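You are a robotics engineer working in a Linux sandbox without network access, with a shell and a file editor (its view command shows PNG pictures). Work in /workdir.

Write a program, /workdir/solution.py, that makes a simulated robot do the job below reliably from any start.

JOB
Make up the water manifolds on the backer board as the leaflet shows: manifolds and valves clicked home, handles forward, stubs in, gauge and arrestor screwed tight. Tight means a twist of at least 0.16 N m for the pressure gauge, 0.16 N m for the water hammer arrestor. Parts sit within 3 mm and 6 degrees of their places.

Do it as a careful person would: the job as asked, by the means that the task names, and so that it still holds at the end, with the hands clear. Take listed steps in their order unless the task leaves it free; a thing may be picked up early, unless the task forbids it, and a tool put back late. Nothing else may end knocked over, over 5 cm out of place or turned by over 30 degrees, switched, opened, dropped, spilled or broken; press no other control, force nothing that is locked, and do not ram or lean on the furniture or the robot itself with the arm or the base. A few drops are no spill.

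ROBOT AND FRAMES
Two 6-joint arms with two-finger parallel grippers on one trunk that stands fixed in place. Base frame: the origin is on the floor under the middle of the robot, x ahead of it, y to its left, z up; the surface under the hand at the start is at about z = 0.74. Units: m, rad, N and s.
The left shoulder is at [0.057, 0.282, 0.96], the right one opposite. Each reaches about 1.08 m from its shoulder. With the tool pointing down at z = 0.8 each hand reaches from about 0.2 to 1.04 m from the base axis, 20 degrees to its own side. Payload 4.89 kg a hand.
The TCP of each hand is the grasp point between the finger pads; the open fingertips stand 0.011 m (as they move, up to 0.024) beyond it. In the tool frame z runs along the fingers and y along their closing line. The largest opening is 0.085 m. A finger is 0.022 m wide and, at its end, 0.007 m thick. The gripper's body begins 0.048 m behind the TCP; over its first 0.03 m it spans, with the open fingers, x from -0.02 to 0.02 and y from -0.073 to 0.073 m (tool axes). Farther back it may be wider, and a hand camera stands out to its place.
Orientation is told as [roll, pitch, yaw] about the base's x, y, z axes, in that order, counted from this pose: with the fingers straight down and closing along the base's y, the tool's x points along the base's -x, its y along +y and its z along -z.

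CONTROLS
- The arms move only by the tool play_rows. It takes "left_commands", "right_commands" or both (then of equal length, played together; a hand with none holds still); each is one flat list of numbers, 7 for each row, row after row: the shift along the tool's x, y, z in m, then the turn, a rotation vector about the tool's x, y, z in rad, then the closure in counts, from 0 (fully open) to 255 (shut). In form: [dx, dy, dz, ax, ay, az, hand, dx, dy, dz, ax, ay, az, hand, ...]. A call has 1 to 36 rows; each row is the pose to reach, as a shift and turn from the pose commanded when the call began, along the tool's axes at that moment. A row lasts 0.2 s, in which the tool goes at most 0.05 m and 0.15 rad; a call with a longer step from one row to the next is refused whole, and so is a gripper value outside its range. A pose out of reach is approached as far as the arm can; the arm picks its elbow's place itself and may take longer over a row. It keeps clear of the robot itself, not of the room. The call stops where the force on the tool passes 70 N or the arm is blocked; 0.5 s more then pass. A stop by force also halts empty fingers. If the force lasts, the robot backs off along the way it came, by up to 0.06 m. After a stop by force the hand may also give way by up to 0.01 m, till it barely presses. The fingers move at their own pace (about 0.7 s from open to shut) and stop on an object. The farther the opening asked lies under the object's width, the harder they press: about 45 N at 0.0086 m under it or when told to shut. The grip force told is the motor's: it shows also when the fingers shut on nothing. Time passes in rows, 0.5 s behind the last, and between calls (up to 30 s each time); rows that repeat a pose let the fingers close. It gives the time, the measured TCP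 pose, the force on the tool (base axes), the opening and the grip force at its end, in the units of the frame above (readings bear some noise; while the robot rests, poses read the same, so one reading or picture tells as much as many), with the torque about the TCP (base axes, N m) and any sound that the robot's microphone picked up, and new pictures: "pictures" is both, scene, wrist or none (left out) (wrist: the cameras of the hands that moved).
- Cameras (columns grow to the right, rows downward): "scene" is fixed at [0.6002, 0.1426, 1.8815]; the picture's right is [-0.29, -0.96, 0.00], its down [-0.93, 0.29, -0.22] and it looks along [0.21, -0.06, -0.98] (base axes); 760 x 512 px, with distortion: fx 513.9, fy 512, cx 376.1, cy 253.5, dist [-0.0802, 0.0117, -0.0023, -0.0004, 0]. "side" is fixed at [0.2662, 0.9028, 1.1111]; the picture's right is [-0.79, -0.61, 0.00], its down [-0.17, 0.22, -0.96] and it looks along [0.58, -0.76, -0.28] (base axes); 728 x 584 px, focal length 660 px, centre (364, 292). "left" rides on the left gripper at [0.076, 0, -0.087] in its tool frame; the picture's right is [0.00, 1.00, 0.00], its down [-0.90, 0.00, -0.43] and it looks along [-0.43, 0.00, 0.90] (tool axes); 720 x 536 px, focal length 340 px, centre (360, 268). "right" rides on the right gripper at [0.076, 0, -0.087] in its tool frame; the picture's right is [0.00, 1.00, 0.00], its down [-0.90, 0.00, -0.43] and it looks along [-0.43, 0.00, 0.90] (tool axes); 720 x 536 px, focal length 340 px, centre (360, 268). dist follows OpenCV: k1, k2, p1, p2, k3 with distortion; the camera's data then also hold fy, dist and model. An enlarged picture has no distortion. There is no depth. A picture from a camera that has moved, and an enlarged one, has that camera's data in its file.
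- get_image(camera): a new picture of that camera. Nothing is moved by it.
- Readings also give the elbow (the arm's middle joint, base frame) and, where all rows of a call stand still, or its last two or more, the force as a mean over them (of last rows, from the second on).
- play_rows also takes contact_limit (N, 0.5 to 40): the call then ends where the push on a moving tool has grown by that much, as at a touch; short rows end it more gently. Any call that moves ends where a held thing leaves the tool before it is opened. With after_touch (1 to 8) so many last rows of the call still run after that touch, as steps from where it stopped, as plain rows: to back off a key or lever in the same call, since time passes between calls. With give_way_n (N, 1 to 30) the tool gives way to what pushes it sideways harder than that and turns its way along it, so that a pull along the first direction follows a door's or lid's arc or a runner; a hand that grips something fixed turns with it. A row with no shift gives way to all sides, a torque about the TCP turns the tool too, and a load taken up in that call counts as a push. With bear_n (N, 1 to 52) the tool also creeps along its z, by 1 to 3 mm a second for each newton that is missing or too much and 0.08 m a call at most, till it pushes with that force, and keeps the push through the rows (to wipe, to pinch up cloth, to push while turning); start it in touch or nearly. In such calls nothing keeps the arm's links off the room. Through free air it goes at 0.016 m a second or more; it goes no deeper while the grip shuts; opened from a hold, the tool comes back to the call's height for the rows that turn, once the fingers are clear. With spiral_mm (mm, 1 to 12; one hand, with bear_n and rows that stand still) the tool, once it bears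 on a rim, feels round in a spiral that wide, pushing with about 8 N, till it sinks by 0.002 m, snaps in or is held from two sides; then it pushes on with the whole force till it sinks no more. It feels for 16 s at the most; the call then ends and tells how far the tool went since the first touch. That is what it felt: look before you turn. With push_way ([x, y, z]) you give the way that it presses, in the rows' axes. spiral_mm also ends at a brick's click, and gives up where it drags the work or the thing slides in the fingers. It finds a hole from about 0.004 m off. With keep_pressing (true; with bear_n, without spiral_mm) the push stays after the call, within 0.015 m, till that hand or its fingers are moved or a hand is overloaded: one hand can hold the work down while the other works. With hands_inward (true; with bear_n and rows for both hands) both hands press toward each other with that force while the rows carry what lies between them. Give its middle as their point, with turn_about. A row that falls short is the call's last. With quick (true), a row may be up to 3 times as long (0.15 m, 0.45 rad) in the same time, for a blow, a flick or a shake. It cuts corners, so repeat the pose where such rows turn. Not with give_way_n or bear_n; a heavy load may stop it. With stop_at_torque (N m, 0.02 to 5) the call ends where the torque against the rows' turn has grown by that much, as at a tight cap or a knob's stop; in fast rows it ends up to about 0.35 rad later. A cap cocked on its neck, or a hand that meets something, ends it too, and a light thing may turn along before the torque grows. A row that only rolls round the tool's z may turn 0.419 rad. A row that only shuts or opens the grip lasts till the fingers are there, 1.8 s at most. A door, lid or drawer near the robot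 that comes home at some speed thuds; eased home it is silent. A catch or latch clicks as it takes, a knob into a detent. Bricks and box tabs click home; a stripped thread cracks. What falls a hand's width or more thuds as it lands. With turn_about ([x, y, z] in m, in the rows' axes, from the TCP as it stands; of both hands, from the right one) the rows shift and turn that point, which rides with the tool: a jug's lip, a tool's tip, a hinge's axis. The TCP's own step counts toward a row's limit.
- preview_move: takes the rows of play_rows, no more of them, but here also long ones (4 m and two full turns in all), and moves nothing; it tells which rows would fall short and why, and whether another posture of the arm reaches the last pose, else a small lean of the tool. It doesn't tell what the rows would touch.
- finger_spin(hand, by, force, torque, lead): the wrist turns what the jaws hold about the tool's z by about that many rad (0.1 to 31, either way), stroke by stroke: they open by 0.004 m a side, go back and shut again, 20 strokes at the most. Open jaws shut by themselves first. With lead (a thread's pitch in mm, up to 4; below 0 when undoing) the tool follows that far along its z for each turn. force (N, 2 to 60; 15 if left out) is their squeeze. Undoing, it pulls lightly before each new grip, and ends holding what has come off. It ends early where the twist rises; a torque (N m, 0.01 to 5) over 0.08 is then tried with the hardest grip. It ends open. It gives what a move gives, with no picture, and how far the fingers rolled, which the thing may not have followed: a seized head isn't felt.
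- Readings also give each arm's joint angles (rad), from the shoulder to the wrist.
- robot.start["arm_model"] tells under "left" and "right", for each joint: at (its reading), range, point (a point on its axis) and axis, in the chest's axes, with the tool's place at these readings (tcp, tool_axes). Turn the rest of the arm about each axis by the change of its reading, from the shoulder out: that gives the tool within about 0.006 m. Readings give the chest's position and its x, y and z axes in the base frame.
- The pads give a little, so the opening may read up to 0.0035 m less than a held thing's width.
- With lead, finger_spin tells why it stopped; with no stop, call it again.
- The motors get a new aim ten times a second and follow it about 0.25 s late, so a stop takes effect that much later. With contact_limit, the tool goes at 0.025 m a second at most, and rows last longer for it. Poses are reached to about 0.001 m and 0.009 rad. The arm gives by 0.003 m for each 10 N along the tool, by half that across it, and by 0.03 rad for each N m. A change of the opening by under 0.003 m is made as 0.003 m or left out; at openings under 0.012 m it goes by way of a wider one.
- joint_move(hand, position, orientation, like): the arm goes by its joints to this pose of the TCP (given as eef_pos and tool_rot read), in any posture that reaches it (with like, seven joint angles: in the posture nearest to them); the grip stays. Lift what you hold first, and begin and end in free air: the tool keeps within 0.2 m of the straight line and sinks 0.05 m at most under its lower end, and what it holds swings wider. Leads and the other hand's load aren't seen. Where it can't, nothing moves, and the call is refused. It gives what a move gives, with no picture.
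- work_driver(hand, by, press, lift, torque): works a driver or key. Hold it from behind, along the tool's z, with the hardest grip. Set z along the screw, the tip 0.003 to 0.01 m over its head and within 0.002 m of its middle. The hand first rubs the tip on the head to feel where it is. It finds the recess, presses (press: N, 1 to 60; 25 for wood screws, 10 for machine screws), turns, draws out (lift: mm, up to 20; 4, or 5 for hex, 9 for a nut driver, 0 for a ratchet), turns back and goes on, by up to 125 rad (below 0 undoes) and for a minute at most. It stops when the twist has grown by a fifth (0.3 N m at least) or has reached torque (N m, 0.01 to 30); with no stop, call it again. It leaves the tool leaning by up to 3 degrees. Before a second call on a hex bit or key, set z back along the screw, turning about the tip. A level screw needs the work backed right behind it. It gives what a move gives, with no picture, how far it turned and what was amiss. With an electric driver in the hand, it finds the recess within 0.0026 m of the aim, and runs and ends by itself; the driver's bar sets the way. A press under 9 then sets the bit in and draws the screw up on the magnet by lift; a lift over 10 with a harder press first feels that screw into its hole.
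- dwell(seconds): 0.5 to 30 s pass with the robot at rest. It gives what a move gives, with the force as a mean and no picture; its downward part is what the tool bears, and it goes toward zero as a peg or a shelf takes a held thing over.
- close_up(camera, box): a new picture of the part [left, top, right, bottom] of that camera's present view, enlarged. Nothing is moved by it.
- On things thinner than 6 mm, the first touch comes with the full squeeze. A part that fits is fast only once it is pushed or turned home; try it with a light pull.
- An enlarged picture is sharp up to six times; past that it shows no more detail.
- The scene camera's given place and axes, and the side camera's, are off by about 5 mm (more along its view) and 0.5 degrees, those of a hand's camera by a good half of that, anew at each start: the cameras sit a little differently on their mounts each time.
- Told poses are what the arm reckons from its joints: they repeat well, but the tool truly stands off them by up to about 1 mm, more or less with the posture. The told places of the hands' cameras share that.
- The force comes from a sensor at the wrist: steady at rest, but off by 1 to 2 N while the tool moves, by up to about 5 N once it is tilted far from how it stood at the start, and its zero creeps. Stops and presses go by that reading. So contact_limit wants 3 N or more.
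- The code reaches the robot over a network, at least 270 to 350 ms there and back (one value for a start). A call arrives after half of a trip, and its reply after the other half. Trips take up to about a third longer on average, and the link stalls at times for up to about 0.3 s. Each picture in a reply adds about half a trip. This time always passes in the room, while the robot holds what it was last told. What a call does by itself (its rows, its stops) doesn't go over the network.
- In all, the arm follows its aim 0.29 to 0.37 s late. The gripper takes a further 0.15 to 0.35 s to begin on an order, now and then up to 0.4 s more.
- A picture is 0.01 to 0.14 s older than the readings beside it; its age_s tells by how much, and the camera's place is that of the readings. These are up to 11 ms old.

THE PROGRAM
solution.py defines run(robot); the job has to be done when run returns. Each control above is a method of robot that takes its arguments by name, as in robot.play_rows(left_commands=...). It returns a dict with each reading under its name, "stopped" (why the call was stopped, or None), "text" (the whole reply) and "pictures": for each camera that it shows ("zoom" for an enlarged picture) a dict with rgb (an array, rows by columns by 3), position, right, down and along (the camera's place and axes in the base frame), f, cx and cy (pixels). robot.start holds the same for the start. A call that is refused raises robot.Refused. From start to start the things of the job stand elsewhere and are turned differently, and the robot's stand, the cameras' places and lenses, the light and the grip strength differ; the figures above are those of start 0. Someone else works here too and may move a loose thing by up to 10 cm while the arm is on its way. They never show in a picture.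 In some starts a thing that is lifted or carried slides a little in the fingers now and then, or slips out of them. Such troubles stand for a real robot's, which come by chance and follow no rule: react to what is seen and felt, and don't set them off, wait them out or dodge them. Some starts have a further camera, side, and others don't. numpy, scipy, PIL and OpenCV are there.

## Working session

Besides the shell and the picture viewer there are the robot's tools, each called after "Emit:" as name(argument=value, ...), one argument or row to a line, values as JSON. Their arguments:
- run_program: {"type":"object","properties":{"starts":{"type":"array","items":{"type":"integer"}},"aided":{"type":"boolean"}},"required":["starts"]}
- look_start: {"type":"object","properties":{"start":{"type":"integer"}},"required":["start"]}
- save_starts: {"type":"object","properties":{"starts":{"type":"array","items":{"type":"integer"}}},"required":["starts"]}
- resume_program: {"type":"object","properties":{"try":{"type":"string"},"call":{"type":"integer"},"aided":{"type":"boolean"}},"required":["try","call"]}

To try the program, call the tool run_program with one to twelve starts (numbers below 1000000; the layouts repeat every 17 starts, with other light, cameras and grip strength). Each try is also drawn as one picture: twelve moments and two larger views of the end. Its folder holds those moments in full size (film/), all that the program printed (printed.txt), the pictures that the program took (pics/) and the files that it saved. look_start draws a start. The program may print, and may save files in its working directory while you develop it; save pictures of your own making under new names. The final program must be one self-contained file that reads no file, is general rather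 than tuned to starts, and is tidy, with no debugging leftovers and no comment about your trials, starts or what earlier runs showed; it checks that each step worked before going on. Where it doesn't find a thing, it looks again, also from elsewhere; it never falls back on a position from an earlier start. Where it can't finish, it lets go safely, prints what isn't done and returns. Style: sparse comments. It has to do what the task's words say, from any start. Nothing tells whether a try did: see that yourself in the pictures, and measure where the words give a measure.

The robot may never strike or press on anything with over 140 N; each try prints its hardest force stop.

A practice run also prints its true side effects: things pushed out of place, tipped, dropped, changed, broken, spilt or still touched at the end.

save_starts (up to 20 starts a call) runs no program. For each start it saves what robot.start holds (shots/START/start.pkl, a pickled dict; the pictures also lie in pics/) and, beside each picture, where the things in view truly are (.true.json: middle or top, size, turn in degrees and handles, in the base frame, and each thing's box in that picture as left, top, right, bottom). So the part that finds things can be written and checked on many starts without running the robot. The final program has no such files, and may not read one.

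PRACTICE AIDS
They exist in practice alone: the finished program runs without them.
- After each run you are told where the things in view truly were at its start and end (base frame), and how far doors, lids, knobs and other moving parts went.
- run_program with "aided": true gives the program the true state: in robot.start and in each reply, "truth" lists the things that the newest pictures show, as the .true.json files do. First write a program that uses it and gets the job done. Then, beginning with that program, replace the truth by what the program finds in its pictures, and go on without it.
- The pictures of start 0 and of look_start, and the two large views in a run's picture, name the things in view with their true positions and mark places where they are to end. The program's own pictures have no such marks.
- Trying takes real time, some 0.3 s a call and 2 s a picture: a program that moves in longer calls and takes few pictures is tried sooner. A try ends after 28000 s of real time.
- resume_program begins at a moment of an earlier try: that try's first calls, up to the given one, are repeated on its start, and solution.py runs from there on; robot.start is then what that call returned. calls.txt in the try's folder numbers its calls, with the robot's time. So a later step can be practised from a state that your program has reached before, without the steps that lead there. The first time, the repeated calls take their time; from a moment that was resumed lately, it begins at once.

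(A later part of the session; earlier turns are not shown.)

```bash
cd /workdir; cat src/a_geom.py src/b_shapes.py
```

```text
"""Makes up the water supply board: manifolds, gauge and arrestor, valves, pipe stubs."""
import collections
import functools
import itertools

import cv2
import numpy as np
from scipy import ndimage
from scipy.spatial import ConvexHull
from scipy.spatial.transform import Rotation

MM = 0.001
DEG = np.pi / 180
EX, EY, EZ = np.eye(3)
DOWN = np.diag([-1.0, 1.0, -1.0, 1.0])
inv = np.linalg.inv
norm = np.linalg.norm


class Setback(Exception):
    """A step did not work; it may be tried again."""


class Stuck(Setback):
    """A step cannot be done as things stand."""


class Lost(Setback):
    """A thing is not where it should be."""

    def __init__(self, thing, how='is not where it was'):
        super().__init__(f'the {thing.name} {how}')
        self.thing = thing


# ---------------------------------------------------------------- poses

def unit(v):
    v = np.asarray(v, float)
    return v / np.maximum(norm(v, axis=-1, keepdims=True), 1e-12)


def pose(axes, place):
    axes, place = np.asarray(axes, float), np.asarray(place, float)
    T = np.zeros(np.broadcast_shapes(axes.shape[:-2], place.shape[:-1]) + (4, 4))
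    T[..., :3, :3], T[..., :3, 3], T[..., 3, 3] = axes, place, 1
    return T


def shift(v):
    return pose(np.eye(3), v)


def spin(vector):
    vector = np.asarray(vector, float)
    axes = Rotation.from_rotvec(vector.reshape(-1, 3)).as_matrix()
    return pose(axes.reshape(vector.shape[:-1] + (3, 3)), np.zeros(3))


def turn(axis, angle):
    return spin(np.multiply.outer(angle, axis))


def rotvec(T):
    return Rotation.from_matrix(T[..., :3, :3]).as_rotvec()


def apply(T, points):
    points = np.asarray(points, float)
    if points.ndim == 1:
        return T[..., :3, :3] @ points + T[..., :3, 3]
    return points @ np.swapaxes(T[..., :3, :3], -1, -2) + T[..., None, :3, 3]


def about(point, T):
    return shift(point) @ T @ shift(-np.asarray(point))


def swing(a, b):
    """The shortest turn that takes direction a to direction b."""
    axis = np.cross(a, b)
    return spin(unit(axis) * np.arctan2(norm(axis), np.dot(a, b)))


def between(A, B, share):
    share = np.asarray(share, float)[..., None]
    T = A @ spin(share * rotvec(inv(A) @ B))
    T[..., :3, 3] = A[:3, 3] + share * (B[:3, 3] - A[:3, 3])
    return T


def gap(A, B):
    return norm(A[:3, 3] - B[:3, 3]), norm(rotvec(inv(A) @ B))


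def lean(T):
    return np.arccos(np.clip(T[..., 2, 2], -1, 1))


# ---------------------------------------------------------------- shapes (sizes in mm)

WOOD, RED, BLUE, BRASS, COPPER, BLACK, WHITE, UNKNOWN = range(8)


def box(x, y, z, bevel=0.0):
    corners = np.array(list(itertools.product(x, y, z)), float)
    inward = np.sign(corners.mean(0) - corners) * bevel
    return np.vstack([corners + inward * (1 - axis) for axis in np.eye(3)]) * MM


def lathe(*profile, sides=24, at=(0, 0, 0), axis=EZ):
    angle = np.arange(sides) * 2 * np.pi / sides
    rings = [np.c_[r * np.cos(angle), r * np.sin(angle), np.full(sides, z)] for r, z in profile]
    return (apply(swing(EZ, axis), np.vstack(rings)) + at) * MM


BEARINGS = unit(np.array([way for way in itertools.product(range(-2, 3), repeat=3) if 2 in np.abs(way)]))


class Shape:
    """A union of convex solids, with sample points on its faces and edges."""

    def __init__(self, solids, spacing=3):
        self.stuff = np.array([stuff for _, stuff in solids])
        self.planes, self.balls, corners, edges, faces = [], [], [], [], []
        for k, (points, _) in enumerate(solids):
            hull = ConvexHull(points)
            middle = (points.min(0) + points.max(0)) / 2
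            self.planes.append(np.unique(hull.equations.round(7), axis=0))
            self.balls.append((middle, norm(points - middle, axis=1).max()))
            corners.append(points[hull.vertices])
            edges += [(*row, k) for row in self.sample_edges(hull, spacing * MM)]
            faces += [(*row, k) for row in self.sample_faces(hull, spacing * MM)]
        self.solids, self.corners = corners, np.vstack(corners)
        self.middle = (self.corners.min(0) + self.corners.max(0)) / 2
        self.radius = norm(self.corners - self.middle, axis=1).max()
        self.edge_at, self.edge_way, self.edge_sides, self.edge_solid = map(np.array, zip(*edges))
        at, normal, solid = map(np.array, zip(*faces))
        bare = np.random.default_rng(0).permutation(np.flatnonzero(self.distance(at + 0.03 * MM * normal) > 0))
        self.skin, self.skin_normal, self.skin_solid = at[bare], normal[bare], solid[bare]
        self.skin_stuff = self.stuff[self.skin_solid]

    @staticmethod
    def sample_edges(hull, spacing):
        normals = hull.equations[:, :3]
        for i, k in np.argwhere(hull.neighbors > np.arange(len(normals))[:, None]):
            j = hull.neighbors[i, k]
            if normals[i] @ normals[j] < 0.9999:
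                a, b = hull.points[np.delete(hull.simplices[i], k)]
                count = int(norm(b - a) / spacing + 0.65)
                for n in range(count):
                    yield a + (b - a) * (n + 0.5) / count, unit(b - a), normals[[i, j]]

    @staticmethod
    def sample_faces(hull, spacing):
        a, b, c = hull.points[hull.simplices].transpose(1, 0, 2)
        area = np.cumsum(norm(np.cross(b - a, c - a), axis=1)) / 2
        n = np.arange(int(area[-1] / spacing ** 2) + 1) + 0.5
        face = np.searchsorted(area, n / len(n) * area[-1])
        u, v = np.sqrt(n * 0.75488 % 1)[:, None], (n * 0.56984 % 1)[:, None]
        return zip(a[face] * (1 - u) + u * (b[face] * (1 - v) + c[face] * v), hull.equations[face, :3])

    def probes(self):
        """Skin points, 100 for each stuff, and whether the shape leaves them bare towards each bearing."""
        stuffs = [stuff for stuff in np.unique(self.skin_stuff) if stuff != UNKNOWN]
        index = np.array([np.resize(np.flatnonzero(self.skin_stuff == stuff), 100) for stuff in stuffs])
        bare = [self.shows(self.middle + way, self.skin[index.ravel()]) for way in BEARINGS]
        return index, np.reshape(bare, (-1, *index.shape))

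    def shows(self, eye, points):
        """Whether the way from the eye to each point is free of this shape."""
        return self.cast(eye, unit(points - eye))[0] > norm(points - eye, axis=1) - 0.5 * MM

    def distance(self, points):
        return np.min([(points @ p[:, :3].T + p[:, 3]).max(-1) for p in self.planes], axis=0)

    def cast(self, origin, rays):
        """Distance to the first solid along each unit ray, and which solid it is."""
        depth, which = np.full(len(rays), np.inf), np.full(len(rays), -1)
        for k, (planes, (middle, radius)) in enumerate(zip(self.planes, self.balls)):
            to = middle - origin
            near = np.flatnonzero(to @ to - (rays @ to) ** 2 < radius ** 2)
            if len(near):
                slope = rays[near] @ planes[:, :3].T + 1e-12
                t = -(planes[:, :3] @ origin + planes[:, 3]) / slope
                enter, leave = np.where(slope < 0, t, -np.inf).max(1), np.where(slope > 0, t, np.inf).min(1)
                hit = (enter < leave) & (enter > 0) & (enter < depth[near])
                depth[near[hit]], which[near[hit]] = enter[hit], k
        return depth, which


ROW = {BLUE: 50, RED: -50}
LENGTH = {BLUE: 310, RED: 200}
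OUTLETS = {BLUE: (40, 95, 150, 205), RED: (40, 95)}
LEAFLET_LEAN = turn(EX, 62 * DEG)
LEAFLET_INK = ((38, 165, 15, 78), (-145, -65, 25, 55), (-170, -110, 105, 140), (40, 95, 105, 140),
               (-75, -25, 108, 130), (-180, -115, 212, 235), (-85, -20, 220, 240), (-190, 110, 283, 300))
LEAFLET_BLANK = ((-205, -160, 10, 90), (-42, 28, 10, 80), (173, 205, 10, 180), (104, 200, 100, 180),
                 (5, 30, 130, 165), (-75, 30, 72, 84), (120, 200, 280, 302))
INLET_END, CLIP_FLOOR, BOSS_TOP, OUTLET_TOP, STUD_TOP = -155, 26, 34, 56, 46.3


def board_shape():
    solids = [(box((-190, 190), (-95, 95), (0, 18)), WOOD)]
    for colour, y in ROW.items():
        start, end = INLET_END, INLET_END + LENGTH[colour]
        solids.append((box((start + 30, end - 30), (y - 9, y + 9), (17, 18.1)), colour))
        for x, out in ((start, -1), (end, 1)):
            solids.append((box((x - 20 * out, x + 5 * out), (y - 30, y + 30), (17, 26), 0.6), BLACK))
            solids.append((box((x + out, x + 5 * out), (y - 18, y + 18), (25, 32), 0.6), BLACK))
            for s in (-1, 1):
                solids.append((box((x - 19 * out, x - 3 * out), (y + 15.5 * s, y + 19 * s), (25, 40)), BLACK))
    return Shape(solids, 6)


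def manifold_shape(colour):
    """x runs from the body's inlet end, z from its underside."""
    length = LENGTH[colour]
    solids = [(box((0, length), (-13, 13), (0, 26), 1.6), BRASS),
              (box((length - 80, length - 51), (-13.1, 13.1), (4, 26.1)), colour),
              (lathe((8, -1), (8, 20.6), (6.6, 22), at=(0, 0, 13), axis=-EX), COPPER),
              (lathe((5.7, 33), (5.7, 44.8), (4.7, STUD_TOP), at=(length - 30, 0, 0)), BRASS)]
    for x in OUTLETS[colour]:
        solids.append((lathe((8, 33), (8, 54.6), (6.6, OUTLET_TOP), at=(x, 0, 0)), COPPER))
    for x in (*OUTLETS[colour], length - 30):
        boss = lathe((11.6, 25), (11.6, BOSS_TOP - 1), (10.6, BOSS_TOP), sides=6)
        solids.append((boss[:, [1, 0, 2]] + x * MM * EX, BRASS))
    return Shape(solids, 4)


def valve_shape(colour):
    """The handle is on the side of -y. Both ends look alike, but only the lower one clicks on."""
    solids = [(lathe((12.5, -11.5), (12.5, 11.5)), BRASS),
              (lathe((5, 10), (5, 22), axis=-EY), BRASS),
              (box((-17, 17), (-28.5, -21), (-5.7, 5.7), 3), colour)]
    for s in (-1, 1):
        solids.append((lathe((13.5, 11 * s), (13.5, 32 * s)), colour))
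        solids.append((lathe((8.3, 31 * s), (8.3, 32.05 * s)), UNKNOWN))
    return Shape(solids)


def stub_shape(colour, foot=-45):
    return Shape([(lathe((8, foot), (8, 45)), colour), (lathe((5.8, foot - 0.05), (5.8, 45.05)), colour)])


def gauge_shape():
    return Shape([(lathe((12.1, 0), (12.1, 14), sides=6), BRASS),
                  (lathe((7, 13), (7, 23)), BRASS),
                  (lathe((20.4, 22), (21.6, 23.2), (21.6, 40.6), (20.4, 41.8)), BLACK),
                  (lathe((19.2, 41), (19.2, 42)), WHITE)])


def arrestor_shape():
    return Shape([(lathe((12.15, 0), (12.15, 14.2), sides=6), BRASS),
                  (lathe((10.2, 14.2), (14.15, 24.8), (14.15, 76.2), (10, 84.3)), COPPER)])


def leaflet_shape():
    """The sheet with the prop behind it; y points away from the reader."""
    sheet = apply(LEAFLET_LEAN, box((-212, 212), (0, 310), (-3, 0)))
    return Shape([(np.vstack([sheet, sheet * [1, 1, 0]]), UNKNOWN)], 15)


def fingertip(width):
    """How far the fingertips stand beyond the TCP at this opening."""
    return np.sqrt(0.05715 ** 2 - (width / 2 - 0.005) ** 2) - 0.0327


@functools.cache
def gripper_shape(width):
    tip, half = fingertip(width * MM) / MM, width / 2
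    knuckle = (54 + 0.1 * width, -63 - 0.27 * width)
    solids = [box((-20, 20), (-42, 42), (-100, -60)), box((-20, 20), (-22, 22), (-62, -48)),
              lathe((38, -190), (38, -98), sides=12), box((-56, -28), (-18, 18), (-120, -81)),
              box((62, 96), (-18, 18), (-116, -80)), box((36, 64), (-8, 8), (-124, -100))]
    for s in (-1, 1):
        def block(x, y0, y1, z0, z1):
            return box((-x, x), (s * y0, s * y1), (z0, z1))
        heel = block(14, half + 19, half + 32, tip - 57, tip - 44)
        hinge = block(19.5, half + 1, half + 14, tip - 51, tip - 38)
        solids += [np.vstack([block(8.5, half, half + 7, tip - 1, tip), block(11, half, half + 7, tip - 38, tip - 2.5),
                              block(8, half, half + 13.5, tip - 38, tip - 6)]),
                   np.vstack([hinge, heel]),
                   np.vstack([hinge, block(19.5, 6, 20, -84, -70)]),
                   np.vstack([heel, block(14, knuckle[0] - 6, knuckle[0] + 11, knuckle[1] - 6, knuckle[1] + 6)])]
    return Shape([(points, BLACK) for points in solids], 4)
```

```bash
cd /workdir; cat src/c_vision.py src/d_arm.py
```

```text
# ---------------------------------------------------------------- seeing

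def ramp(x, low, high):
    return np.clip((x - low) / (high - low), 0, 1)


def camera_pose(picture):
    axes = np.array([picture[k] for k in ('right', 'down', 'along')]).T
    return pose(Rotation.from_matrix(axes).as_matrix(), picture['position'])


def stitched(pictures, directions, f):
    """One picture from enlargements of a fixed camera; later ones cover earlier ones."""
    low, high = directions.min(0) * f, directions.max(0) * f
    size = (high - low).astype(int)
    rgb, seen = np.zeros((*size[::-1], 3), np.uint8), np.zeros(size[::-1], np.uint8)
    for picture in pictures:
        k = f / picture['f']
        warp = np.c_[k * np.eye(2), -low - 0.5 - k * (np.array([picture['cx'], picture['cy']]) - 0.5)]
        cv2.warpAffine(picture['rgb'], warp, size, rgb, borderMode=cv2.BORDER_TRANSPARENT)
        cv2.warpAffine(np.ones(picture['rgb'].shape[:2], np.uint8), warp, size, seen, borderMode=cv2.BORDER_TRANSPARENT)
    return {**pictures[0], 'rgb': rgb, 'seen': seen, 'f': f, 'cx': -low[0], 'cy': -low[1]}


class View:
    """One undistorted picture. Colours are judged against the bench's tint in that camera."""

    def __init__(self, picture, tint, mount):
        self.told = camera_pose(picture)
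        self.frame = self.told @ mount
        self.f, self.centre, self.tint = picture['f'], np.array([picture['cx'], picture['cy']]) - 0.5, tint
        self.levels = [picture['rgb'].astype(np.float32)]
        for _ in range(4):
            self.levels.append(cv2.pyrDown(self.levels[-1]))
        self.levels[0] = cv2.GaussianBlur(self.levels[0], (0, 0), 0.7)
        self.size = np.array(picture['rgb'].shape[1::-1])
        self.seen = picture.get('seen', np.ones(self.size[::-1], np.uint8))
        self.blockers = []

    @property
    def eye(self):
        return self.frame[:3, 3]

    def project(self, points):
        local = (points - self.eye) @ self.frame[:3, :3]
        return local[..., :2] / np.maximum(local[..., 2:], 1e-3) * self.f + self.centre

    def holds(self, uv, margin=1):
        inside = np.clip(uv, margin, self.size - 1 - margin)
        return (inside == uv).all(-1) & (self.seen[inside[..., 1].astype(int), inside[..., 0].astype(int)] > 0)

    def at_height(self, uv, z):
        rays = np.c_[(uv - self.centre) / self.f, np.ones(len(uv))] @ self.frame[:3, :3].T
        return self.eye + rays * (z - self.eye[2]) / np.minimum(rays[:, 2:], -1e-3)

    def pixel(self, point):
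        return max((point - self.eye) @ self.frame[:3, 2], 0.03) / self.f

    def level(self, point, size):
        return int(np.clip(np.log2(size / self.pixel(point)) + 0.3, 0, 4))

    def colours(self, uv, level=0):
        return cv2.remap(self.levels[level], (uv / 2 ** level).astype(np.float32), None, cv2.INTER_LINEAR,
                         borderMode=cv2.BORDER_REPLICATE)

    def likeness(self, rgb):
        """How much each colour looks like each stuff, from 0 to 1."""
        r, g, b = np.moveaxis(np.log((rgb + 4) / (self.tint + 4)).astype(np.float32), -1, 0)
        hue, strength = np.degrees(np.arctan2(b - g, r - g)), np.hypot(b - g, r - g)
        light = np.exp(np.maximum(np.maximum(r, g), b - 0.2))
        lit, glare = ramp(rgb.max(-1), 12, 28), ramp(rgb[..., :2].min(-1), 235, 250)
        pale = ramp(rgb.max(-1), 150, 240) * (1 + 1.5 * ramp(self.tint[0], 225, 250) * (1 - glare))
        red = ramp(hue, -25, -13) * ramp(hue, 55, 35) * ramp(r - g + 0.09 * pale, 0.16, 0.32) * lit
        blue = ramp(b - r + 0.08 * pale, 0.45, 0.65) * lit
        copper = ramp(hue, -68, -56) * ramp(hue, -11, -23) * ramp(strength, 0.17, 0.32) * lit
        brass = ramp(hue, -52, -64) * ramp(g - b + np.maximum(g - r, 0), 0.17, 0.36) * lit
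        plain = 1 - np.maximum(np.maximum(red, blue), np.maximum(copper, brass))
        black = ramp(light, 0.78, 0.5) * plain
        white = ramp(rgb[..., 2], *np.minimum(self.tint[2] * np.array([1.1, 1.4]), [215, 245])) * plain
        red, blue, brass, copper = np.maximum([red, blue, brass, np.maximum(copper, 0.5 * red)], 0.5 * glare)
        return np.stack([plain - black, red, blue, brass, copper, black, white, np.zeros_like(red)], axis=-1)

    def hidden(self, points, blockers):
        covered = np.zeros(len(points), bool)
        for shape, T in [*self.blockers, *blockers]:
            eye, local = apply(inv(T), self.eye), apply(inv(T), points)
            to = shape.middle - eye
            if (to @ to - (unit(local - eye) @ to) ** 2 < shape.radius ** 2).any():
                covered |= ~shape.shows(eye, local)
        return covered


class StuffMap:
    """A coarse map of a view's stuffs, less those that known things account for."""

    def __init__(self, view, near, known=(), size=1.5 * MM):
        level = view.level(near, size)
        self.view, self.scale = view, 2 ** level
        self.map = view.likeness(view.levels[level])
        self.open = view.seen[::self.scale, ::self.scale].copy()
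        self.open[[0, -1]] = self.open[:, [0, -1]] = 0
        unexplained = np.ones((UNKNOWN + 1, *self.open.shape), np.uint8)
        for shape, T in view.blockers:
            for corners in shape.solids:
                self.blank(self.open, apply(T, corners))
        for shape, T in known:
            for corners, stuff in zip(shape.solids, shape.stuff):
                if stuff != WOOD:
                    self.blank(self.open if stuff == UNKNOWN else unexplained[stuff], apply(T, corners))
        self.map *= np.moveaxis(unexplained * self.open, 0, -1)

    def blank(self, mask, corners):
        if ((corners - self.view.eye) @ self.view.frame[:3, 2] > 0.01).all():
            uv = (self.view.project(corners) / self.scale).round().astype(np.int32)
            cv2.fillConvexPoly(mask, cv2.convexHull(uv), 0)
            cv2.polylines(mask, [cv2.convexHull(uv)], True, 0, 3)

    def read(self, points, stuff):
        uv = self.view.project(points)
        u, v = np.moveaxis(np.clip(uv / self.scale + 0.5, 0, np.array(self.open.shape[::-1]) - 1).astype(int), -1, 0)
        return self.map[v, u, stuff], self.open[v, u]

    def score(self, shape, poses, count=40):
        """How well the colours suit each pose: each stuff where it belongs, and not just outside."""
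        index, bare = (probes[..., :count] for probes in shape.probes)
        area = np.bincount(shape.skin_stuff)[shape.skin_stuff[index[:, 0]]]
        index = index.ravel()
        stuff, halo = shape.skin_stuff[index], shape.skin[index] + 4 * MM * shape.skin_normal[index]
        outside = (shape.distance(halo) > 3 * MM) & (stuff != WOOD) & (stuff != BLACK)
        scores = []
        for T in np.array_split(poses, len(poses) // 1500 + 1):
            at = apply(T, shape.skin[index])
            facing = (shape.skin_normal[index] @ np.swapaxes(T[:, :3, :3], 1, 2) * unit(self.view.eye - at)).sum(-1)
            like, seen = self.read(at, stuff)
            shown = bare[((apply(inv(T), self.view.eye) - shape.middle) @ BEARINGS.T).argmax(1)]
            weight = np.maximum(facing.reshape(shown.shape) * shown, 1e-6)
            match = (np.where(seen, like, 0.4).reshape(weight.shape) * weight).sum(2) / weight.sum(2)
            share = np.sqrt(weight.sum(2) * area)
            leak = ramp(self.read(apply(T, halo), stuff)[0], 0.5, 1)
            rim = np.maximum(0.4 - abs(facing), 0) * outside
            scores.append(np.exp((share * np.log(match + 0.02)).sum(1) / share.sum(1))
                          * (1 - 0.8 * (leak * rim).sum(1) / (rim.sum(1) + 1e-6)))
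        return np.concatenate(scores)

    def spots(self, stuff, z, pitch, area):
        v, u = np.nonzero(self.map[..., stuff] > 0.55)
        points = self.view.at_height(np.c_[u, v] * self.scale, z)
        points = points[((points[:, :2] > area[0]) & (points[:, :2] < area[1])).all(1)]
        return points[np.unique((points[:, :2] / pitch).round() @ [1, 1e5], return_index=True)[1]]


def nudged(shape, T, twists):
    """Poses turned about the shape's middle and shifted, by twists in base axes."""
    return shift(twists[..., 3:]) @ about(apply(T, shape.middle), spin(twists[..., :3])) @ T


def polish(shape, T, maps, spread, rounds=6, tries=80):
    """Random search for the pose near T that suits the colours best."""
    rng = np.random.default_rng(0)
    for n in range(rounds):
        twists = rng.normal(size=(tries, 6)) * spread * 0.15 ** (n / rounds)
        twists[0] = 0
        poses = nudged(shape, T, twists)
        scores = np.mean([m.score(shape, poses, 100) for m in maps], axis=0)
        T = poses[scores.argmax()]
    return T, scores.max()


def outline(shape, T, view, blockers, most=450):
    """Visible edge points with their directions along and across, and the stuffs on either side."""
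    eye = apply(inv(T), view.eye)
    rays = unit(shape.edge_at - eye)
    front = np.einsum('eki,ei->ek', shape.edge_sides, rays) < 0
    sharp = (shape.edge_sides[:, 0] * shape.edge_sides[:, 1]).sum(1) < 0.6
    keep = (front[:, 0] != front[:, 1]) | (front.all(1) & sharp)
    keep &= (abs((rays * shape.edge_way).sum(1)) < 0.97) & view.holds(view.project(apply(T, shape.edge_at)), 4)
    index = np.random.default_rng(0).permutation(np.flatnonzero(keep))[:2 * most]
    at, way = shape.edge_at[index], shape.edge_way[index]
    across = unit(np.cross(way, rays[index]))
    depth, solid = shape.cast(eye, unit(np.vstack([at + s * 0.3 * MM * across for s in (0, -1, 1)]) - eye))
    solid = solid.reshape(3, -1)[1:].T
    keep = (depth[:len(at)] > norm(at - eye, axis=1) - 0.5 * MM) & (solid == shape.edge_solid[index, None]).any(1)
    at, way, across = apply(T, at), way @ T[:3, :3].T, across @ T[:3, :3].T
    keep &= ~view.hidden(np.vstack([at + s * 1.5 * MM * across for s in (-1, 1)]), blockers).reshape(2, -1).any(0)
    keep = np.flatnonzero(keep)[:most]
    return at[keep], way[keep], across[keep], np.where(solid < 0, UNKNOWN, shape.stuff[solid])[keep]


def match_edges(shape, T, view, blockers, reach):
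    """For each outline point: the plane of the picture's edge, the distance to it, and a weight."""
    at, way, across, stuff = outline(shape, T, view, blockers)
    if not len(at):
        return at, at, np.zeros(0), np.zeros(0)
    step = max(reach / 8, 0.7 * view.pixel(at.mean(0)))
    level, offsets = view.level(at.mean(0), step), np.arange(-12, 13)
    line = at[:, None] + offsets[:, None] * step * across[:, None]
    rgb = np.mean([view.colours(view.project(line + s * min(2 * step, 0.7 * MM) * way[:, None]), level)
                   for s in (-1, 0, 1)], axis=0)
    like, rows = view.likeness(rgb), np.arange(len(at))
    side = like[rows, :, stuff[:, 0]] - like[rows, :, stuff[:, 1]]
    change = np.clip(ndimage.correlate1d(side, [1, 1, 1, 0, 0, 0, -1, -1, -1], axis=1) / 3, 0, 1)
    slope = norm(np.gradient(rgb, axis=1), axis=2)
    contrast = ramp(slope / (ndimage.uniform_filter1d(rgb.mean(2), 7, axis=1) + 30), 0.01, 0.25) ** 0.5
    peak = (slope == ndimage.maximum_filter1d(slope, 3, axis=1)) & (abs(offsets) < 10)
    merit = peak * contrast * (0.25 + 0.75 * change)
    best = np.clip((merit * np.exp(-offsets ** 2 / 90)).argmax(1), 1, len(offsets) - 2)
    before, here, after = (slope[rows, best + k] for k in (-1, 0, 1))
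    fine = np.clip(0.5 * (after - before) / np.maximum(2 * here - before - after, 1e-6), -1, 1)
    normal = unit(np.cross(way, at + ((offsets[best] + fine) * step)[:, None] * across - view.eye))
    return at, normal, ((view.eye - at) * normal).sum(1), merit[rows, best]


def robust_step(jacobian, miss, weight, scale, pull, spread):
    """Least squares with outliers played down and a prior that pulls the step towards `pull`."""
    step = np.zeros(jacobian.shape[1])
    for s in (3, 2, 1.4, 1, 1):
        w = weight / (1 + ((miss - jacobian @ step) / (s * scale)) ** 2) ** 2 / (scale + 0.4 * MM) ** 2
        step = np.linalg.solve(jacobian.T * w @ jacobian + np.diag(spread ** -2.0),
                               jacobian.T * w @ miss + pull / spread ** 2)
    return step


def fit(shape, T, views, spread, blockers=(), reaches=(5, 3, 1.8, 1, 0.8)):
    """Draws the shape's outline onto the pictures' edges. Gives the pose and its edge support."""
    first = T
    for reach in np.array(reaches) * MM:
        middle = apply(T, shape.middle)
        matches = [match_edges(shape, T, view, blockers, reach) for view in views]
        scale = np.concatenate([np.full(len(m[0]), max(reach / 5, view.pixel(middle)))
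                                for m, view in zip(matches, views)])
        at, normal, miss, weight = map(np.concatenate, zip(*matches))
        if len(at) < 15:
            return T, 0.0
        jacobian = np.c_[np.cross(at - middle, normal), normal]
        pull = np.r_[rotvec(first @ inv(T)), apply(first, shape.middle) - middle]
        step = robust_step(jacobian, miss, weight, scale, pull, spread)
        T = nudged(shape, T, step)
    return T, np.mean((abs(miss - jacobian @ step) < scale + 0.3 * MM) & (weight > 0.05))


def in_sight(shape, T, view, blockers):
    """Skin points that the view shows, and their share of those that it would show with nothing in the way."""
    at = apply(T, shape.skin)
    index = np.flatnonzero((shape.skin_normal @ T[:3, :3].T * unit(view.eye - at)).sum(1) > 0.3)[:900]
    index = index[shape.shows(apply(inv(T), view.eye), shape.skin[index])]
    shown = view.holds(view.project(at[index])) & ~view.hidden(at[index], blockers)
    return index[shown], shown.sum() / max(len(shown), 1)


def colour_match(shape, T, views, blockers=()):
    """How far the visible solids have the colours that they should have."""
    found, solids = [], []
    for view in views:
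        index = in_sight(shape, T, view, blockers)[0]
        index = index[shape.skin_stuff[index] != UNKNOWN]
        if len(index):
            at = apply(T, shape.skin[index])
            rgb = view.colours(view.project(at[None]), view.level(at[0], 0.7 * MM))[0]
            solids += list(shape.skin_solid[index])
            found += list(view.likeness(rgb)[np.arange(len(index)), shape.skin_stuff[index]])
    if len(solids) < 10:
        return 0.0
    count = np.bincount(solids)
    match = np.bincount(solids, found) / np.maximum(count, 1)
    return np.exp(np.average(np.log(0.12 + 0.88 * match), weights=np.sqrt(count)))


def fit_mount(shape, T, views, mount, blockers=()):
    """Fits the pose of a thing that lies flat together with the error of a hand camera's mount."""
    first, spread = T, np.r_[[0.1] * 3, 0.05, 0.05, 0.1 * MM, [0.4 * DEG] * 3, [3 * MM] * 3]
    for reach in np.array([9, 6, 4, 3, 2, 1.5, 1.5]) * MM:
        middle, rows = apply(T, shape.middle), []
        for view in views:
            at, normal, miss, weight = match_edges(shape, T, view, blockers, reach)
            local, way = apply(inv(view.frame), at), normal @ view.frame[:3, :3]
            rows.append((np.c_[np.cross(at - middle, normal), normal, -np.cross(local, way), -way], miss, weight))
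        pull = np.r_[np.zeros(5), apply(first, shape.middle)[2] - middle[2], -rotvec(mount), -mount[:3, 3]]
        step = robust_step(*map(np.concatenate, zip(*rows)), max(reach / 4, 0.8 * MM), pull, spread)
        T, mount = nudged(shape, T, step[:6]), mount @ shift(step[9:]) @ spin(step[6:9])
        for view in views:
            view.frame = view.told @ mount
    return T, mount


# ---------------------------------------------------------------- one arm

JOINT_LOW = np.array([-1.6, -1.2, 0.2, -0.9, 0.4, -2.88])
JOINT_HIGH = np.array([1.6, 1.8, 2.5, 4.4, np.pi - 0.4, 2.88])
FULL_WIDTH = 0.085
SHUT = 0.0


def paced(path, pace=1.0):
    """Row poses along a fine path, easing in and out."""
    moves = inv(path[:-1]) @ path[1:]
    load = np.maximum(norm(moves[:, :3, 3], axis=1) / 0.046, norm(rotvec(moves), axis=1) / 0.138) / pace
    along = np.r_[0, np.cumsum(load + 1e-9)]
    for count in itertools.count(1):
        k = np.arange(count)
        speed = np.minimum(np.minimum(0.45 * (k + 1), 0.3 * (count - k)), 1)
        if speed.sum() >= along[-1]:
            break
    place = np.interp(np.cumsum(speed) / speed.sum() * along[-1], along, np.arange(len(path)))
    index = np.minimum(place.astype(int), len(path) - 2)
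    return [between(path[i], path[i + 1], p - i) for i, p in zip(index, place)]


class Arm:
    def __init__(self, robot, name):
        self.robot, self.name, self.side = robot, name, 1 if name == 'left' else -1
        model = robot.start['arm_model'][name]
        points, axes = np.array(model['point']), np.array(model['axis'])
        self.base = points[0] + np.round(robot.start['chest position'], 3)
        self.upper, self.fore = (norm(np.cross(points[b] - points[a], axes[1])) for a, b in ((1, 3), (3, 4)))
        self.offset, self.wrist = abs((points[5] - points[0]) @ axes[1]), abs((points[6] - points[5]) @ axes[5])
        self.hand = abs((model['tcp'] - points[5]) @ axes[6])
        self.home = shift([0.33, self.side * 0.3, 1.11]) @ DOWN
        self.heard = ''
        self.note(robot.start)
        self.opening = FULL_WIDTH
        self.picture = robot.start['pictures'][name]
        self.camera_places = [inv(self.tool) @ camera_pose(self.picture)]
        self.mount = np.eye(4)
        self.held, self.in_hand = None, None

    def note(self, reply):
        self.reply = reply
        self.heard += str(reply.get('heard', ''))
        axes = Rotation.from_euler('xyz', reply[self.name + '_tool_rot']).as_matrix()
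        self.tool = pose(axes, reply[self.name + '_eef_pos']) @ DOWN
        self.width = reply[self.name + '_width']
        self.force = np.array(reply.get(self.name + '_mean force', reply[self.name + '_wrist_force']))

    @property
    def told_camera(self):
        places = np.array(self.camera_places)
        return pose(Rotation.from_matrix(places[:, :3, :3]).mean().as_matrix(), places[:, :3, 3].mean(0))

    @property
    def camera(self):
        """The hand camera's place in the tool frame."""
        return self.told_camera @ self.mount

    def joints(self, T):
        """Joint angles for tool poses in the working posture, and whether they are within reach."""
        centre = T[..., :3, 3] - self.hand * T[..., :3, 2] - self.base
        out = np.maximum(np.hypot(centre[..., 0], centre[..., 1]), 2 * self.offset)
        heading = np.arctan2(centre[..., 1], centre[..., 0]) + self.side * np.arcsin(self.offset / out)
        local = turn(EZ, -heading) @ T
        pitch = np.arctan2(-local[..., 0, 2], -local[..., 2, 2])
        roll = np.arcsin(np.clip(local[..., 1, 2], -1, 1))
        r = np.sqrt(out ** 2 - self.offset ** 2) - self.wrist * np.cos(pitch)
        h = centre[..., 2] + self.wrist * np.sin(pitch)
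        bend = np.clip((r * r + h * h - self.upper ** 2 - self.fore ** 2) / (2 * self.upper * self.fore), -1, 1)
        elbow = np.arccos(bend)
        lift = np.arctan2(r, h) - np.arctan2(self.fore * np.sin(elbow), self.upper + self.fore * bend)
        rest = turn(EX, -roll) @ turn(EY, -pitch) @ local @ DOWN
        q = np.stack([-self.side * heading, lift, elbow, lift + elbow - pitch, np.pi / 2 + self.side * roll,
                      self.side * np.arctan2(rest[..., 1, 0], rest[..., 0, 0])], axis=-1)
        return q, ((q > JOINT_LOW) & (q < JOINT_HIGH)).all(-1)

    def links(self, q):
        """The tool's pose and the middles of the elbow and the three wrist joints."""
        q = np.moveaxis(q, -1, 0)
        upper = shift(self.base) @ turn(EZ, -self.side * q[0]) @ turn(EY, q[1])
        elbow = upper @ shift(self.upper * EZ) @ turn(EY, q[2])
        first = elbow @ shift(self.fore * EZ) @ turn(EY, -q[3])
        second = first @ shift(-self.side * self.offset * EY)
        third = second @ shift(self.wrist * EX) @ turn(EX, self.side * (q[4] - np.pi / 2))
        tool = third @ turn(EZ, self.side * q[5]) @ DOWN @ shift(self.hand * EZ)
        return tool, [joint[..., :3, 3] for joint in (elbow, first, second, third)]

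    def path(self, start, end, straight):
        """Tool poses from start to end, turning as the joints would."""
        a, b = self.joints(np.array([start, end]))[0]
        count = int(abs(b - a).sum() / 0.03) + 2
        tools = self.links(np.linspace(a, b, count))[0]
        if straight:
            tools[:, :3, 3] = np.linspace(start[:3, 3], end[:3, 3], count)
        tools[0], tools[-1] = start, end
        return tools

    def call(self, control, **arguments):
        """Runs one control; gives the reason for a stop, if any."""
        try:
            self.note(control(**arguments))
        except self.robot.Refused as refusal:
            raise Setback(f'a move was refused: {refusal}')
        return self.reply['stopped']

    def play(self, poses, opening=None, **options):
        if opening is not None:
            self.opening = opening
        closure = int(np.clip(round(255 * (1 - self.opening / FULL_WIDTH)), 0, 255))
        start = self.tool
        for k in range(0, len(poses), 36):
            steps = inv(start) @ np.array(poses[k:k + 36])
            rows = np.c_[steps[:, :3, 3], rotvec(steps), np.full(len(steps), closure)]
            stopped = self.call(self.robot.play_rows, **{self.name + '_commands': rows.ravel().tolist()}, **options)
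            if self.held and 'left the tool' in str(stopped):
                self.call(self.robot.play_rows, **{self.name + '_commands': [0, 0, 0, 0, 0, 0, closure] * 5})
            if self.held and self.width < 5 * MM:
                part, self.held = self.held, None
                part.left_at(self.tool @ self.in_hand)
                raise Lost(part, 'slipped out')
            if stopped:
                return stopped
            start = start @ steps[-1]

    def glide(self, goal, pace=1.0, **options):
        return self.play(paced(between(self.tool, goal, np.linspace(0, 1, 9)), pace) + [goal], **options)

    def creep(self, offset, limit=4):
        """Moves slowly until it touches something."""
        count = int(norm(offset) / (1.3 * MM)) + 1
        return self.play(shift(np.outer(np.arange(1, count + 1) / count, offset)) @ self.tool, contact_limit=limit)

    def bear(self, force, rows=10, **options):
        way = -self.tool[2, :3]
        self.play([self.tool] * rows, bear_n=force, push_way=way.tolist(), **options)

    def unload(self, idle):
        """Takes back the push that the arm still has on the work."""
        for _ in range(4):
            push, along = self.force - idle, self.tool[:3, 2]
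            if norm(push) < 4.5:
                break
            self.play([shift(0.16 * MM * (push + (push @ along) * along)) @ self.tool] * 2)

    def grip(self, opening):
        self.play([self.tool], opening)
        self.play([self.tool])
```

```bash
cd /workdir; cat src/e_things.py src/f_terrain.py
```

```text
# ---------------------------------------------------------------- the things on the bench

BENCH_WIDTH, BLOCK_TOP, STUB_HEIGHT = 1.235, 36 * MM, 57 * MM
HOLES = np.array([(x, y, 0) for x in (-55, 0, 55) for y in (-27.5, 27.5)]) * MM
UPRIGHT, LYING = np.eye(4), turn(EY, -90 * DEG)
RESTING = np.r_[1.5 * DEG, 1.5 * DEG, 10 * DEG, 8 * MM, 8 * MM, 1 * MM]
ANYHOW = np.r_[[10 * DEG] * 3, [8 * MM] * 3]
FOUND, LIKELY, SURE = 0.52, 0.62, 0.72
Hold = collections.namedtuple('Hold', 'at width cost frame rolls', defaults=(0, UPRIGHT, 24))


class Kind:
    """A sort of thing: its shape, how it lies as a rule and after a fall, and where it can be gripped."""

    def __init__(self, name, shape, stuff, rests=(UPRIGHT,), falls=(), holds=(), sort=None):
        self.name, self.shape, self.stuff, self.holds, self.sort = name, shape, stuff, holds, sort
        self.round = sort in ('screw', 'stub')
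        self.twins = (UPRIGHT, DOWN) if sort in ('valve', 'stub') else (UPRIGHT,)
        self.rests, self.falls = ([self.rested(R) for R in poses] for poses in (rests, falls))

    def rested(self, T):
        """The same attitude, resting on the plane z = 0 over the origin."""
        T = pose(T[:3, :3], np.zeros(3)) @ shift(-self.shape.middle)
        return shift(-apply(T, self.shape.corners)[:, 2].min() * EZ) @ T

    def nearest(self, T, like):
        """Of the poses that come to the same as T, the one most like the given one."""
        T = max((T @ twin for twin in self.twins), key=lambda U: np.sum(U[:3, :3] * like[:3, :3]))
        R = inv(T) @ like
        return T @ turn(EZ, self.round * np.arctan2(R[1, 0] - R[0, 1], R[0, 0] + R[1, 1]))

    def guesses(self, stuffs, rest, floor, area):
        """Resting poses that put the thing's telling colour on a spot of that colour."""
        shape = self.shape
        yaws = np.arange(0, 2 * np.pi, np.clip(7 * MM / shape.radius, 3 * DEG, 15 * DEG))
        pitch = max(7 * MM, shape.radius / 20)
        if self.round and abs(rest[2, 2]) > 0.99:
            yaws, pitch = yaws[:1], 2.5 * MM
        own = apply(rest, shape.skin[(shape.skin_stuff == self.stuff) & (shape.skin_normal @ rest[2, :3] > 0.6)])
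        own = own[own[:, 2] > own[:, 2].max() - 12 * MM]
        anchor = own[norm(own - own.mean(0), axis=1).argmin()]
        spots = stuffs.spots(self.stuff, floor + anchor[2], pitch, area)
        return (shift(spots)[:, None] @ turn(EZ, yaws) @ shift(-anchor) @ rest).reshape(-1, 4, 4)

    def search(self, view, floor, area, count=1, known=(), terrain=None):
        """Up to `count` things of this kind as (pose, sureness). With a terrain they may have fallen on it."""
        shape = self.shape
        stuffs = StuffMap(view, np.r_[np.mean(area, axis=0), floor], known, np.clip(shape.radius / 30, 1 * MM, 3 * MM))
        ways = itertools.product(self.rests + self.falls * bool(terrain), np.arange(4 if terrain else 1) * 17.5 * MM)
        poses = []
        for rest, height in ways:
            batch = self.guesses(stuffs, rest, floor + height, area)
            if terrain and len(batch):
                room = terrain.room(terrain.fine, apply(batch, shape.skin[:40]))
                batch = batch[(room < 10 * MM) & ((room > -12 * MM) | (height == 0))]
            if len(batch) > 3000:
                batch = batch[np.argsort(-stuffs.score(shape, batch, 12))[:max(3000, len(batch) // 20)]]
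            poses.append(batch)
        poses = np.concatenate(poses)
        return self.best(poses, view, stuffs, count, known, bool(terrain)) if len(poses) else []

    def best(self, poses, view, stuffs, count, known, fallen):
        shape, found = self.shape, []
        scores, middles = stuffs.score(shape, poses, 60), apply(poses, shape.middle)
        spread = np.r_[np.array([fallen, fallen, 1]) * 5 * MM / shape.radius, 4 * MM, 4 * MM, 0]
        for tries in range(count + 8):
            if scores.max() < 0.1 or sum(sure > SURE for _, sure in found) >= count and tries > count:
                break
            here, tried = norm((middles - middles[scores.argmax()])[:, :2], axis=1) < 30 * MM, []
            while len(tried) < 4 and (scores * here).max() > 0.05:
                T = poses[(scores * here).argmax()]
                alike = np.max([np.einsum('nij,ij->n', poses[:, :3, :3], (T @ twin)[:3, :3]) for twin in self.twins], 0)
                scores[here & (alike > 2.3)] = 0
                T = polish(shape, T, [stuffs], spread, 4, 50)[0]
                tried.append(self.refine(T, [view], ANYHOW if fallen else RESTING, known))
            scores[here] = 0
            T, sure = max(tried, key=lambda pair: pair[1])
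            sure *= 0.6 + 0.4 * ramp(in_sight(shape, T, view, known)[1], 0.2, 0.6)
            rivals = [pair for pair in found if norm(apply(T, shape.middle) - apply(pair[0], shape.middle)) < 0.025]
            if sure > max([FOUND] + [other for _, other in rivals]):
                found = [pair for pair in found if not any(pair is rival for rival in rivals)] + [(T, sure)]
        return sorted(found, key=lambda pair: -pair[1])[:count]

    def refine(self, T, views, spread, blockers=()):
        """The fitted pose and how sure that is, from 0 to 1."""
        def fitted(start):
            T, support = fit(self.shape, start, views, spread, blockers)
            return T, np.sqrt(support * colour_match(self.shape, T, views, blockers))

        tried = [fitted(T @ R) for R in turn(EZ, np.arange(3 if self.sort == 'screw' else 1) * 20 * DEG)]
        if self.sort == 'valve' and FOUND / 2 < tried[0][1] < SURE + 0.08:
            turned = about(tried[0][0][:3, 3], turn(EZ, np.arange(1, 18) * 20 * DEG)) @ tried[0][0]
            tried.append(fitted(max(turned, key=lambda T: colour_match(self.shape, T, views, blockers))))
        return max(tried, key=lambda pair: pair[1])

    def relocate(self, T, views, spread, blockers=()):
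        """Like refine, but reaches farther where the first fit is poor."""
        best = self.refine(T, views, spread, blockers)
        if best[1] < SURE + 0.1:
            maps = [StuffMap(view, apply(T, self.shape.middle), blockers) for view in views]
            reach = np.r_[np.minimum(spread[:3], 7 * MM / self.shape.radius), spread[3:]]
            other = self.refine(polish(self.shape, T, maps, reach)[0], views, spread, blockers)
            best = other if other[1] > best[1] + 0.02 else best
        return best


class Thing:
    def __init__(self, kind):
        self.kind, self.shape, self.name = kind, kind.shape, kind.name
        self.T = self.place = self.columns = None
        self.handled = None

    def left_at(self, T):
        self.T = self.handled = T

    def seen_at(self, T):
        """Takes a sighting over. Of two like ends, the top is the one that it was; parts are laid out with x up."""
        if self.handled is not None:
            self.left_at(self.kind.nearest(T, self.handled))
        else:
            self.T = T @ self.kind.twins[-1] if T[2, 0] < -0.5 else T

    @property
    def middle(self):
        return apply(self.T, self.shape.middle)

    @property
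    def body(self):
        return self.shape, self.T


def make_kinds():
    """All kinds, the easiest to recognise first."""
    colours, sides = ((BLUE, 'cold'), (RED, 'hot')), turn(EX, np.array([-90, 90]) * DEG)
    kinds = {'board': Kind('backer board', board_shape(), BLUE),
             'leaflet': Kind('leaflet', leaflet_shape(), WOOD),
             'block': Kind('stub block', Shape([(box((-86, 86), (-56, 56), (0, 36)), WOOD)], 8), WOOD)}
    for colour, word in colours:
        middle = LENGTH[colour] / 2 - 5
        holds = [Hold((middle + x, 0, 15), 26, abs(x) / 50, rolls=2) for x in (0, -25, 25)]
        holds += [Hold((middle + x, 0, 13), 26, 0.5, side, 2) for side in sides for x in (-28, 28)]
        kinds['manifold', colour] = Kind(word + ' manifold', manifold_shape(colour), colour, [UPRIGHT, *sides],
                                         holds=holds + [Hold((middle, 0, 47), 16, 1.5)], sort='manifold')
    for colour, word in colours:
        rolled = LYING @ turn(EZ, np.array([8, 35, 62, 90]) * DEG)
        kinds['valve', colour] = Kind(word + ' valve', valve_shape(colour), colour, [UPRIGHT, rolled[0]], rolled[1:],
                                      [Hold((0, 0, 21), 26.5), Hold((0, 0, -21), 26.5, 0, DOWN)], 'valve')
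    kinds['arrestor'] = Kind('water hammer arrestor', arrestor_shape(), COPPER, [UPRIGHT, LYING], [DOWN],
                             [Hold((0, 0, 50), 28)], 'screw')
    kinds['gauge'] = Kind('pressure gauge', gauge_shape(), WHITE,
                          holds=[Hold((0, 0, 32), 43), Hold((0, 0, 7), 23, 3)], sort='screw')
    kinds['fallen gauge'] = Kind('pressure gauge', gauge_shape(), BRASS, [LYING, DOWN], [turn(EY, 62 * DEG)],
                                 sort='screw')
    for colour, word in colours:
        kinds['stub', colour] = Kind(word + ' stub', stub_shape(colour), colour, [UPRIGHT, LYING],
                                     holds=[Hold((0, 0, 28), 16), Hold((0, 0, -28), 16, 0, DOWN)], sort='stub')
        kinds['stub top', colour] = Kind(word + ' stub', stub_shape(colour, -21), colour, sort='stub')
    return kinds


def grid(xs, ys, z):
    x, y = np.meshgrid(xs, ys, indexing='ij')
    return np.stack([x, y, np.full(x.shape, z)], axis=-1)


def bench_tint(views, top, bodies):
    """The bench top's colour in these views of one camera."""
    points, colours = grid(np.arange(0.6, 1.0, 0.006), np.arange(-0.5, 0.55, 0.006), top).reshape(-1, 3), []
    for view in views:
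        seen = points[view.holds(view.project(points))]
        colours += [view.colours(view.project(seen[None]))[0][~view.hidden(seen, bodies)]] if len(seen) else []
    colours = np.vstack([*colours, np.zeros((0, 3))])
    return np.median(colours if len(colours) > 50 else views[0].levels[3].reshape(-1, 3), axis=0)


def find_edges(view, top):
    """The bench's front, right and left edges."""
    def rise(points):
        uv = view.project(points)
        rgb = np.log(view.colours(uv, view.level(points[0, 0], 4 * MM)) + 4)
        warm = np.ma.masked_array(2 * (rgb[..., 0] - rgb[..., 2]) + rgb[..., 1], ~view.holds(uv))
        steps = np.ma.median(np.clip(warm[6:] - warm[:-6], -0.8, 0.8), axis=1).filled(0)
        return np.pad(ndimage.uniform_filter1d(steps, 5), 3)
    xs, ys = np.arange(0.3, 0.72, 0.003), np.arange(-0.8, -0.42, 0.003)
    front = xs[rise(grid(xs, np.arange(-0.48, 0.48, 0.01), top)).argmax()]
    ends = [rise(grid(np.arange(0.04, 0.45, 0.01) + front, ys + d, top).swapaxes(0, 1)) for d in (0, BENCH_WIDTH)]
    right = ys[(ends[0] - ends[1]).argmax()]
    return front, right, right + BENCH_WIDTH


def find_leaflet(view, top, known):
    """Matches the pattern of the leaflet's drawings and blank margins."""
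    def sheet_points(patches):
        rng = np.random.default_rng(0)
        points = [rng.uniform((u0, v0, 0), (u1, v1, 0), (int(np.sqrt((u1 - u0) * (v1 - v0)) / 3), 3))
                  for u0, u1, v0, v1 in patches]
        return apply(LEAFLET_LEAN, np.vstack(points) * MM)
    stuffs = StuffMap(view, np.array([1.0, 0, top]), size=3 * MM)
    grey = view.levels[int(np.log2(stuffs.scale))][..., 1] + 1
    paper = cv2.morphologyEx(grey, cv2.MORPH_CLOSE, np.ones((35, 35)))
    stuffs.map[..., BLACK] = cv2.blur(ramp(grey / paper, 0.8, 0.5), (3, 3))
    for shape, T in known:
        stuffs.blank(stuffs.open, apply(T, shape.corners))
    ink, blank = sheet_points(LEAFLET_INK), sheet_points(LEAFLET_BLANK)

    def score(poses):
        (dark, seen), (soiled, clear) = (stuffs.read(apply(poses, points), BLACK) for points in (ink, blank))
        return np.where(seen, dark, 0.35).mean(-1) - np.where(clear, soiled, 0.15).mean(-1)

    best, span = shift([1.0, 0, top]) @ turn(EZ, -90 * DEG), np.array([0.3, 0.3, 30 * DEG])
    for count in (41, 11, 11):
        steps = np.linspace(-1, 1, count)
        places = shift(grid(steps * span[0], steps * span[1], 0).reshape(-1, 3))
        poses = np.array([places @ best @ turn(EZ, yaw) for yaw in np.linspace(-1, 1, 11) * span[2]])
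        scores = np.array([score(row) for row in poses])
        best, span = poses.reshape(-1, 4, 4)[scores.argmax()], span * [4 / count, 4 / count, 0.3]
    return best if scores.max() > 0.25 else None


# ---------------------------------------------------------------- obstacles

class Terrain:
    """Heights of everything on the bench, with growing margins: fine, coarse, ample and wide."""
    CELL, LOW, CELLS = 2 * MM, np.array([0.1, -0.9]), (700, 900)

    def __init__(self, things, top, wall):
        self.wall = wall
        self.fine = np.full(self.CELLS, top + 1 * MM, np.float32)
        for thing in things:
            for cells, heights in self.columns(thing):
                self.fine[cells] = np.maximum(self.fine[cells], heights)
        self.coarse, self.ample = self.widened(self.fine, 4) + 5 * MM, self.widened(self.fine, 9) + 16 * MM
        self.wide = self.widened(self.fine, 22)

    @staticmethod
    def widened(heights, cells):
        return cv2.dilate(heights, np.ones((2 * cells + 1,) * 2, np.uint8))

    def columns(self, thing):
        if thing.columns is None or thing.columns[0] is not thing.T:
            patches = []
            for corners, planes in zip(thing.shape.solids, thing.shape.planes):
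                corners, planes = apply(thing.T, corners)[:, :2], planes @ inv(thing.T)
                low, high = self.cell(corners.min(0) - 4 * MM), self.cell(corners.max(0) + 4 * MM) + 1
                points = grid(*(self.LOW[k] + self.CELL * np.arange(low[k], high[k]) for k in (0, 1)), 0)
                margin = (2.5 - 1.5 * abs(planes[:, 2])) * MM
                up = np.where(abs(planes[:, 2]) < 1e-4, 1e-4, planes[:, 2])
                z = (margin - points @ planes[:, :3].T - planes[:, 3]) / up
                roof, floor = z[..., up > 0].min(-1), z[..., up < 0].max(-1)
                patches.append((np.s_[low[0]:high[0], low[1]:high[1]], np.where(roof > floor, roof, 0)))
            thing.columns = thing.T, patches
        return thing.columns[1]

    def cell(self, xy):
        return np.clip(((xy - self.LOW) / self.CELL + 0.5).astype(int), 0, np.array(self.CELLS) - 1)

    def height(self, heights, points):
        cell = self.cell(points[..., :2])
        return heights[cell[..., 0], cell[..., 1]]

    def room(self, heights, points):
        """The least clearance of each set of points."""
        return np.minimum(points[..., 2] - self.height(heights, points), points[..., 1] - self.wall).min(-1)


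@functools.cache
def gripper_points(width):
    """Points on the pads, on the linkage behind them and on the rest of the hand."""
    shape = gripper_shape(width)
    points = np.vstack([shape.corners, shape.skin, shape.edge_at])
    tip = fingertip(width * MM)

    def thinned(points, pitch):
        return points[np.sort(np.unique((points / pitch).round(), axis=0, return_index=True)[1])]
    near = np.vstack([points[points[:, 2] > tip - 0.001], points[points[:, 2] > tip - 0.036]])
    return thinned(near, 4.5 * MM), thinned(points[points[:, 2] <= tip - 0.036], 16 * MM)


def segment_distance(points, a, b):
    way = (b - a)[..., None, :]
    along = np.clip(((points - a[..., None, :]) * way).sum(-1) / (way * way).sum(-1), 0, 1)
    return norm(points - a[..., None, :] - along[..., None] * way, axis=-1).min(-1)


def arm_room(arm, tools, terrain):
    """Clearance of wrist and forearm from the room, the trunk and the other, parked hand; and what is in reach."""
    q, reachable = arm.joints(tools)
    elbow, first, second, third = arm.links(q)[1]
    balls = np.stack([elbow, (elbow + first) / 2, first, first + 0.15 * (first - second), second, third], axis=-2)
    hand = apply(tools, np.array([[0, 0, 0], [0, 0.06, -0.05], [0, -0.06, -0.05], [0.08, 0, -0.1], [0, 0, -0.13]]))
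    everything = np.concatenate([balls[..., 2:, :], hand], axis=-2)
    others = apply(arm.home, np.array([[0, 0, -0.02], [0, 0, -0.27]])) * [1, -1, 1]
    trunk = np.maximum(everything[..., 0] - 0.29, everything[..., 2] - 1.12).min(-1)
    return np.min([terrain.room(terrain.wide, balls) - 0.055, trunk, segment_distance(hand, elbow, first) - 0.085,
                   segment_distance(everything, *others) - 0.17], axis=0), reachable


def hand_room(tools, opening, terrain):
    """Clearance of the gripper at work, with the fingers allowed close to things."""
    pads, body = gripper_points(round(opening / MM))
    return np.minimum(terrain.room(terrain.fine, apply(tools, pads)), terrain.room(terrain.coarse, apply(tools, body)))
```

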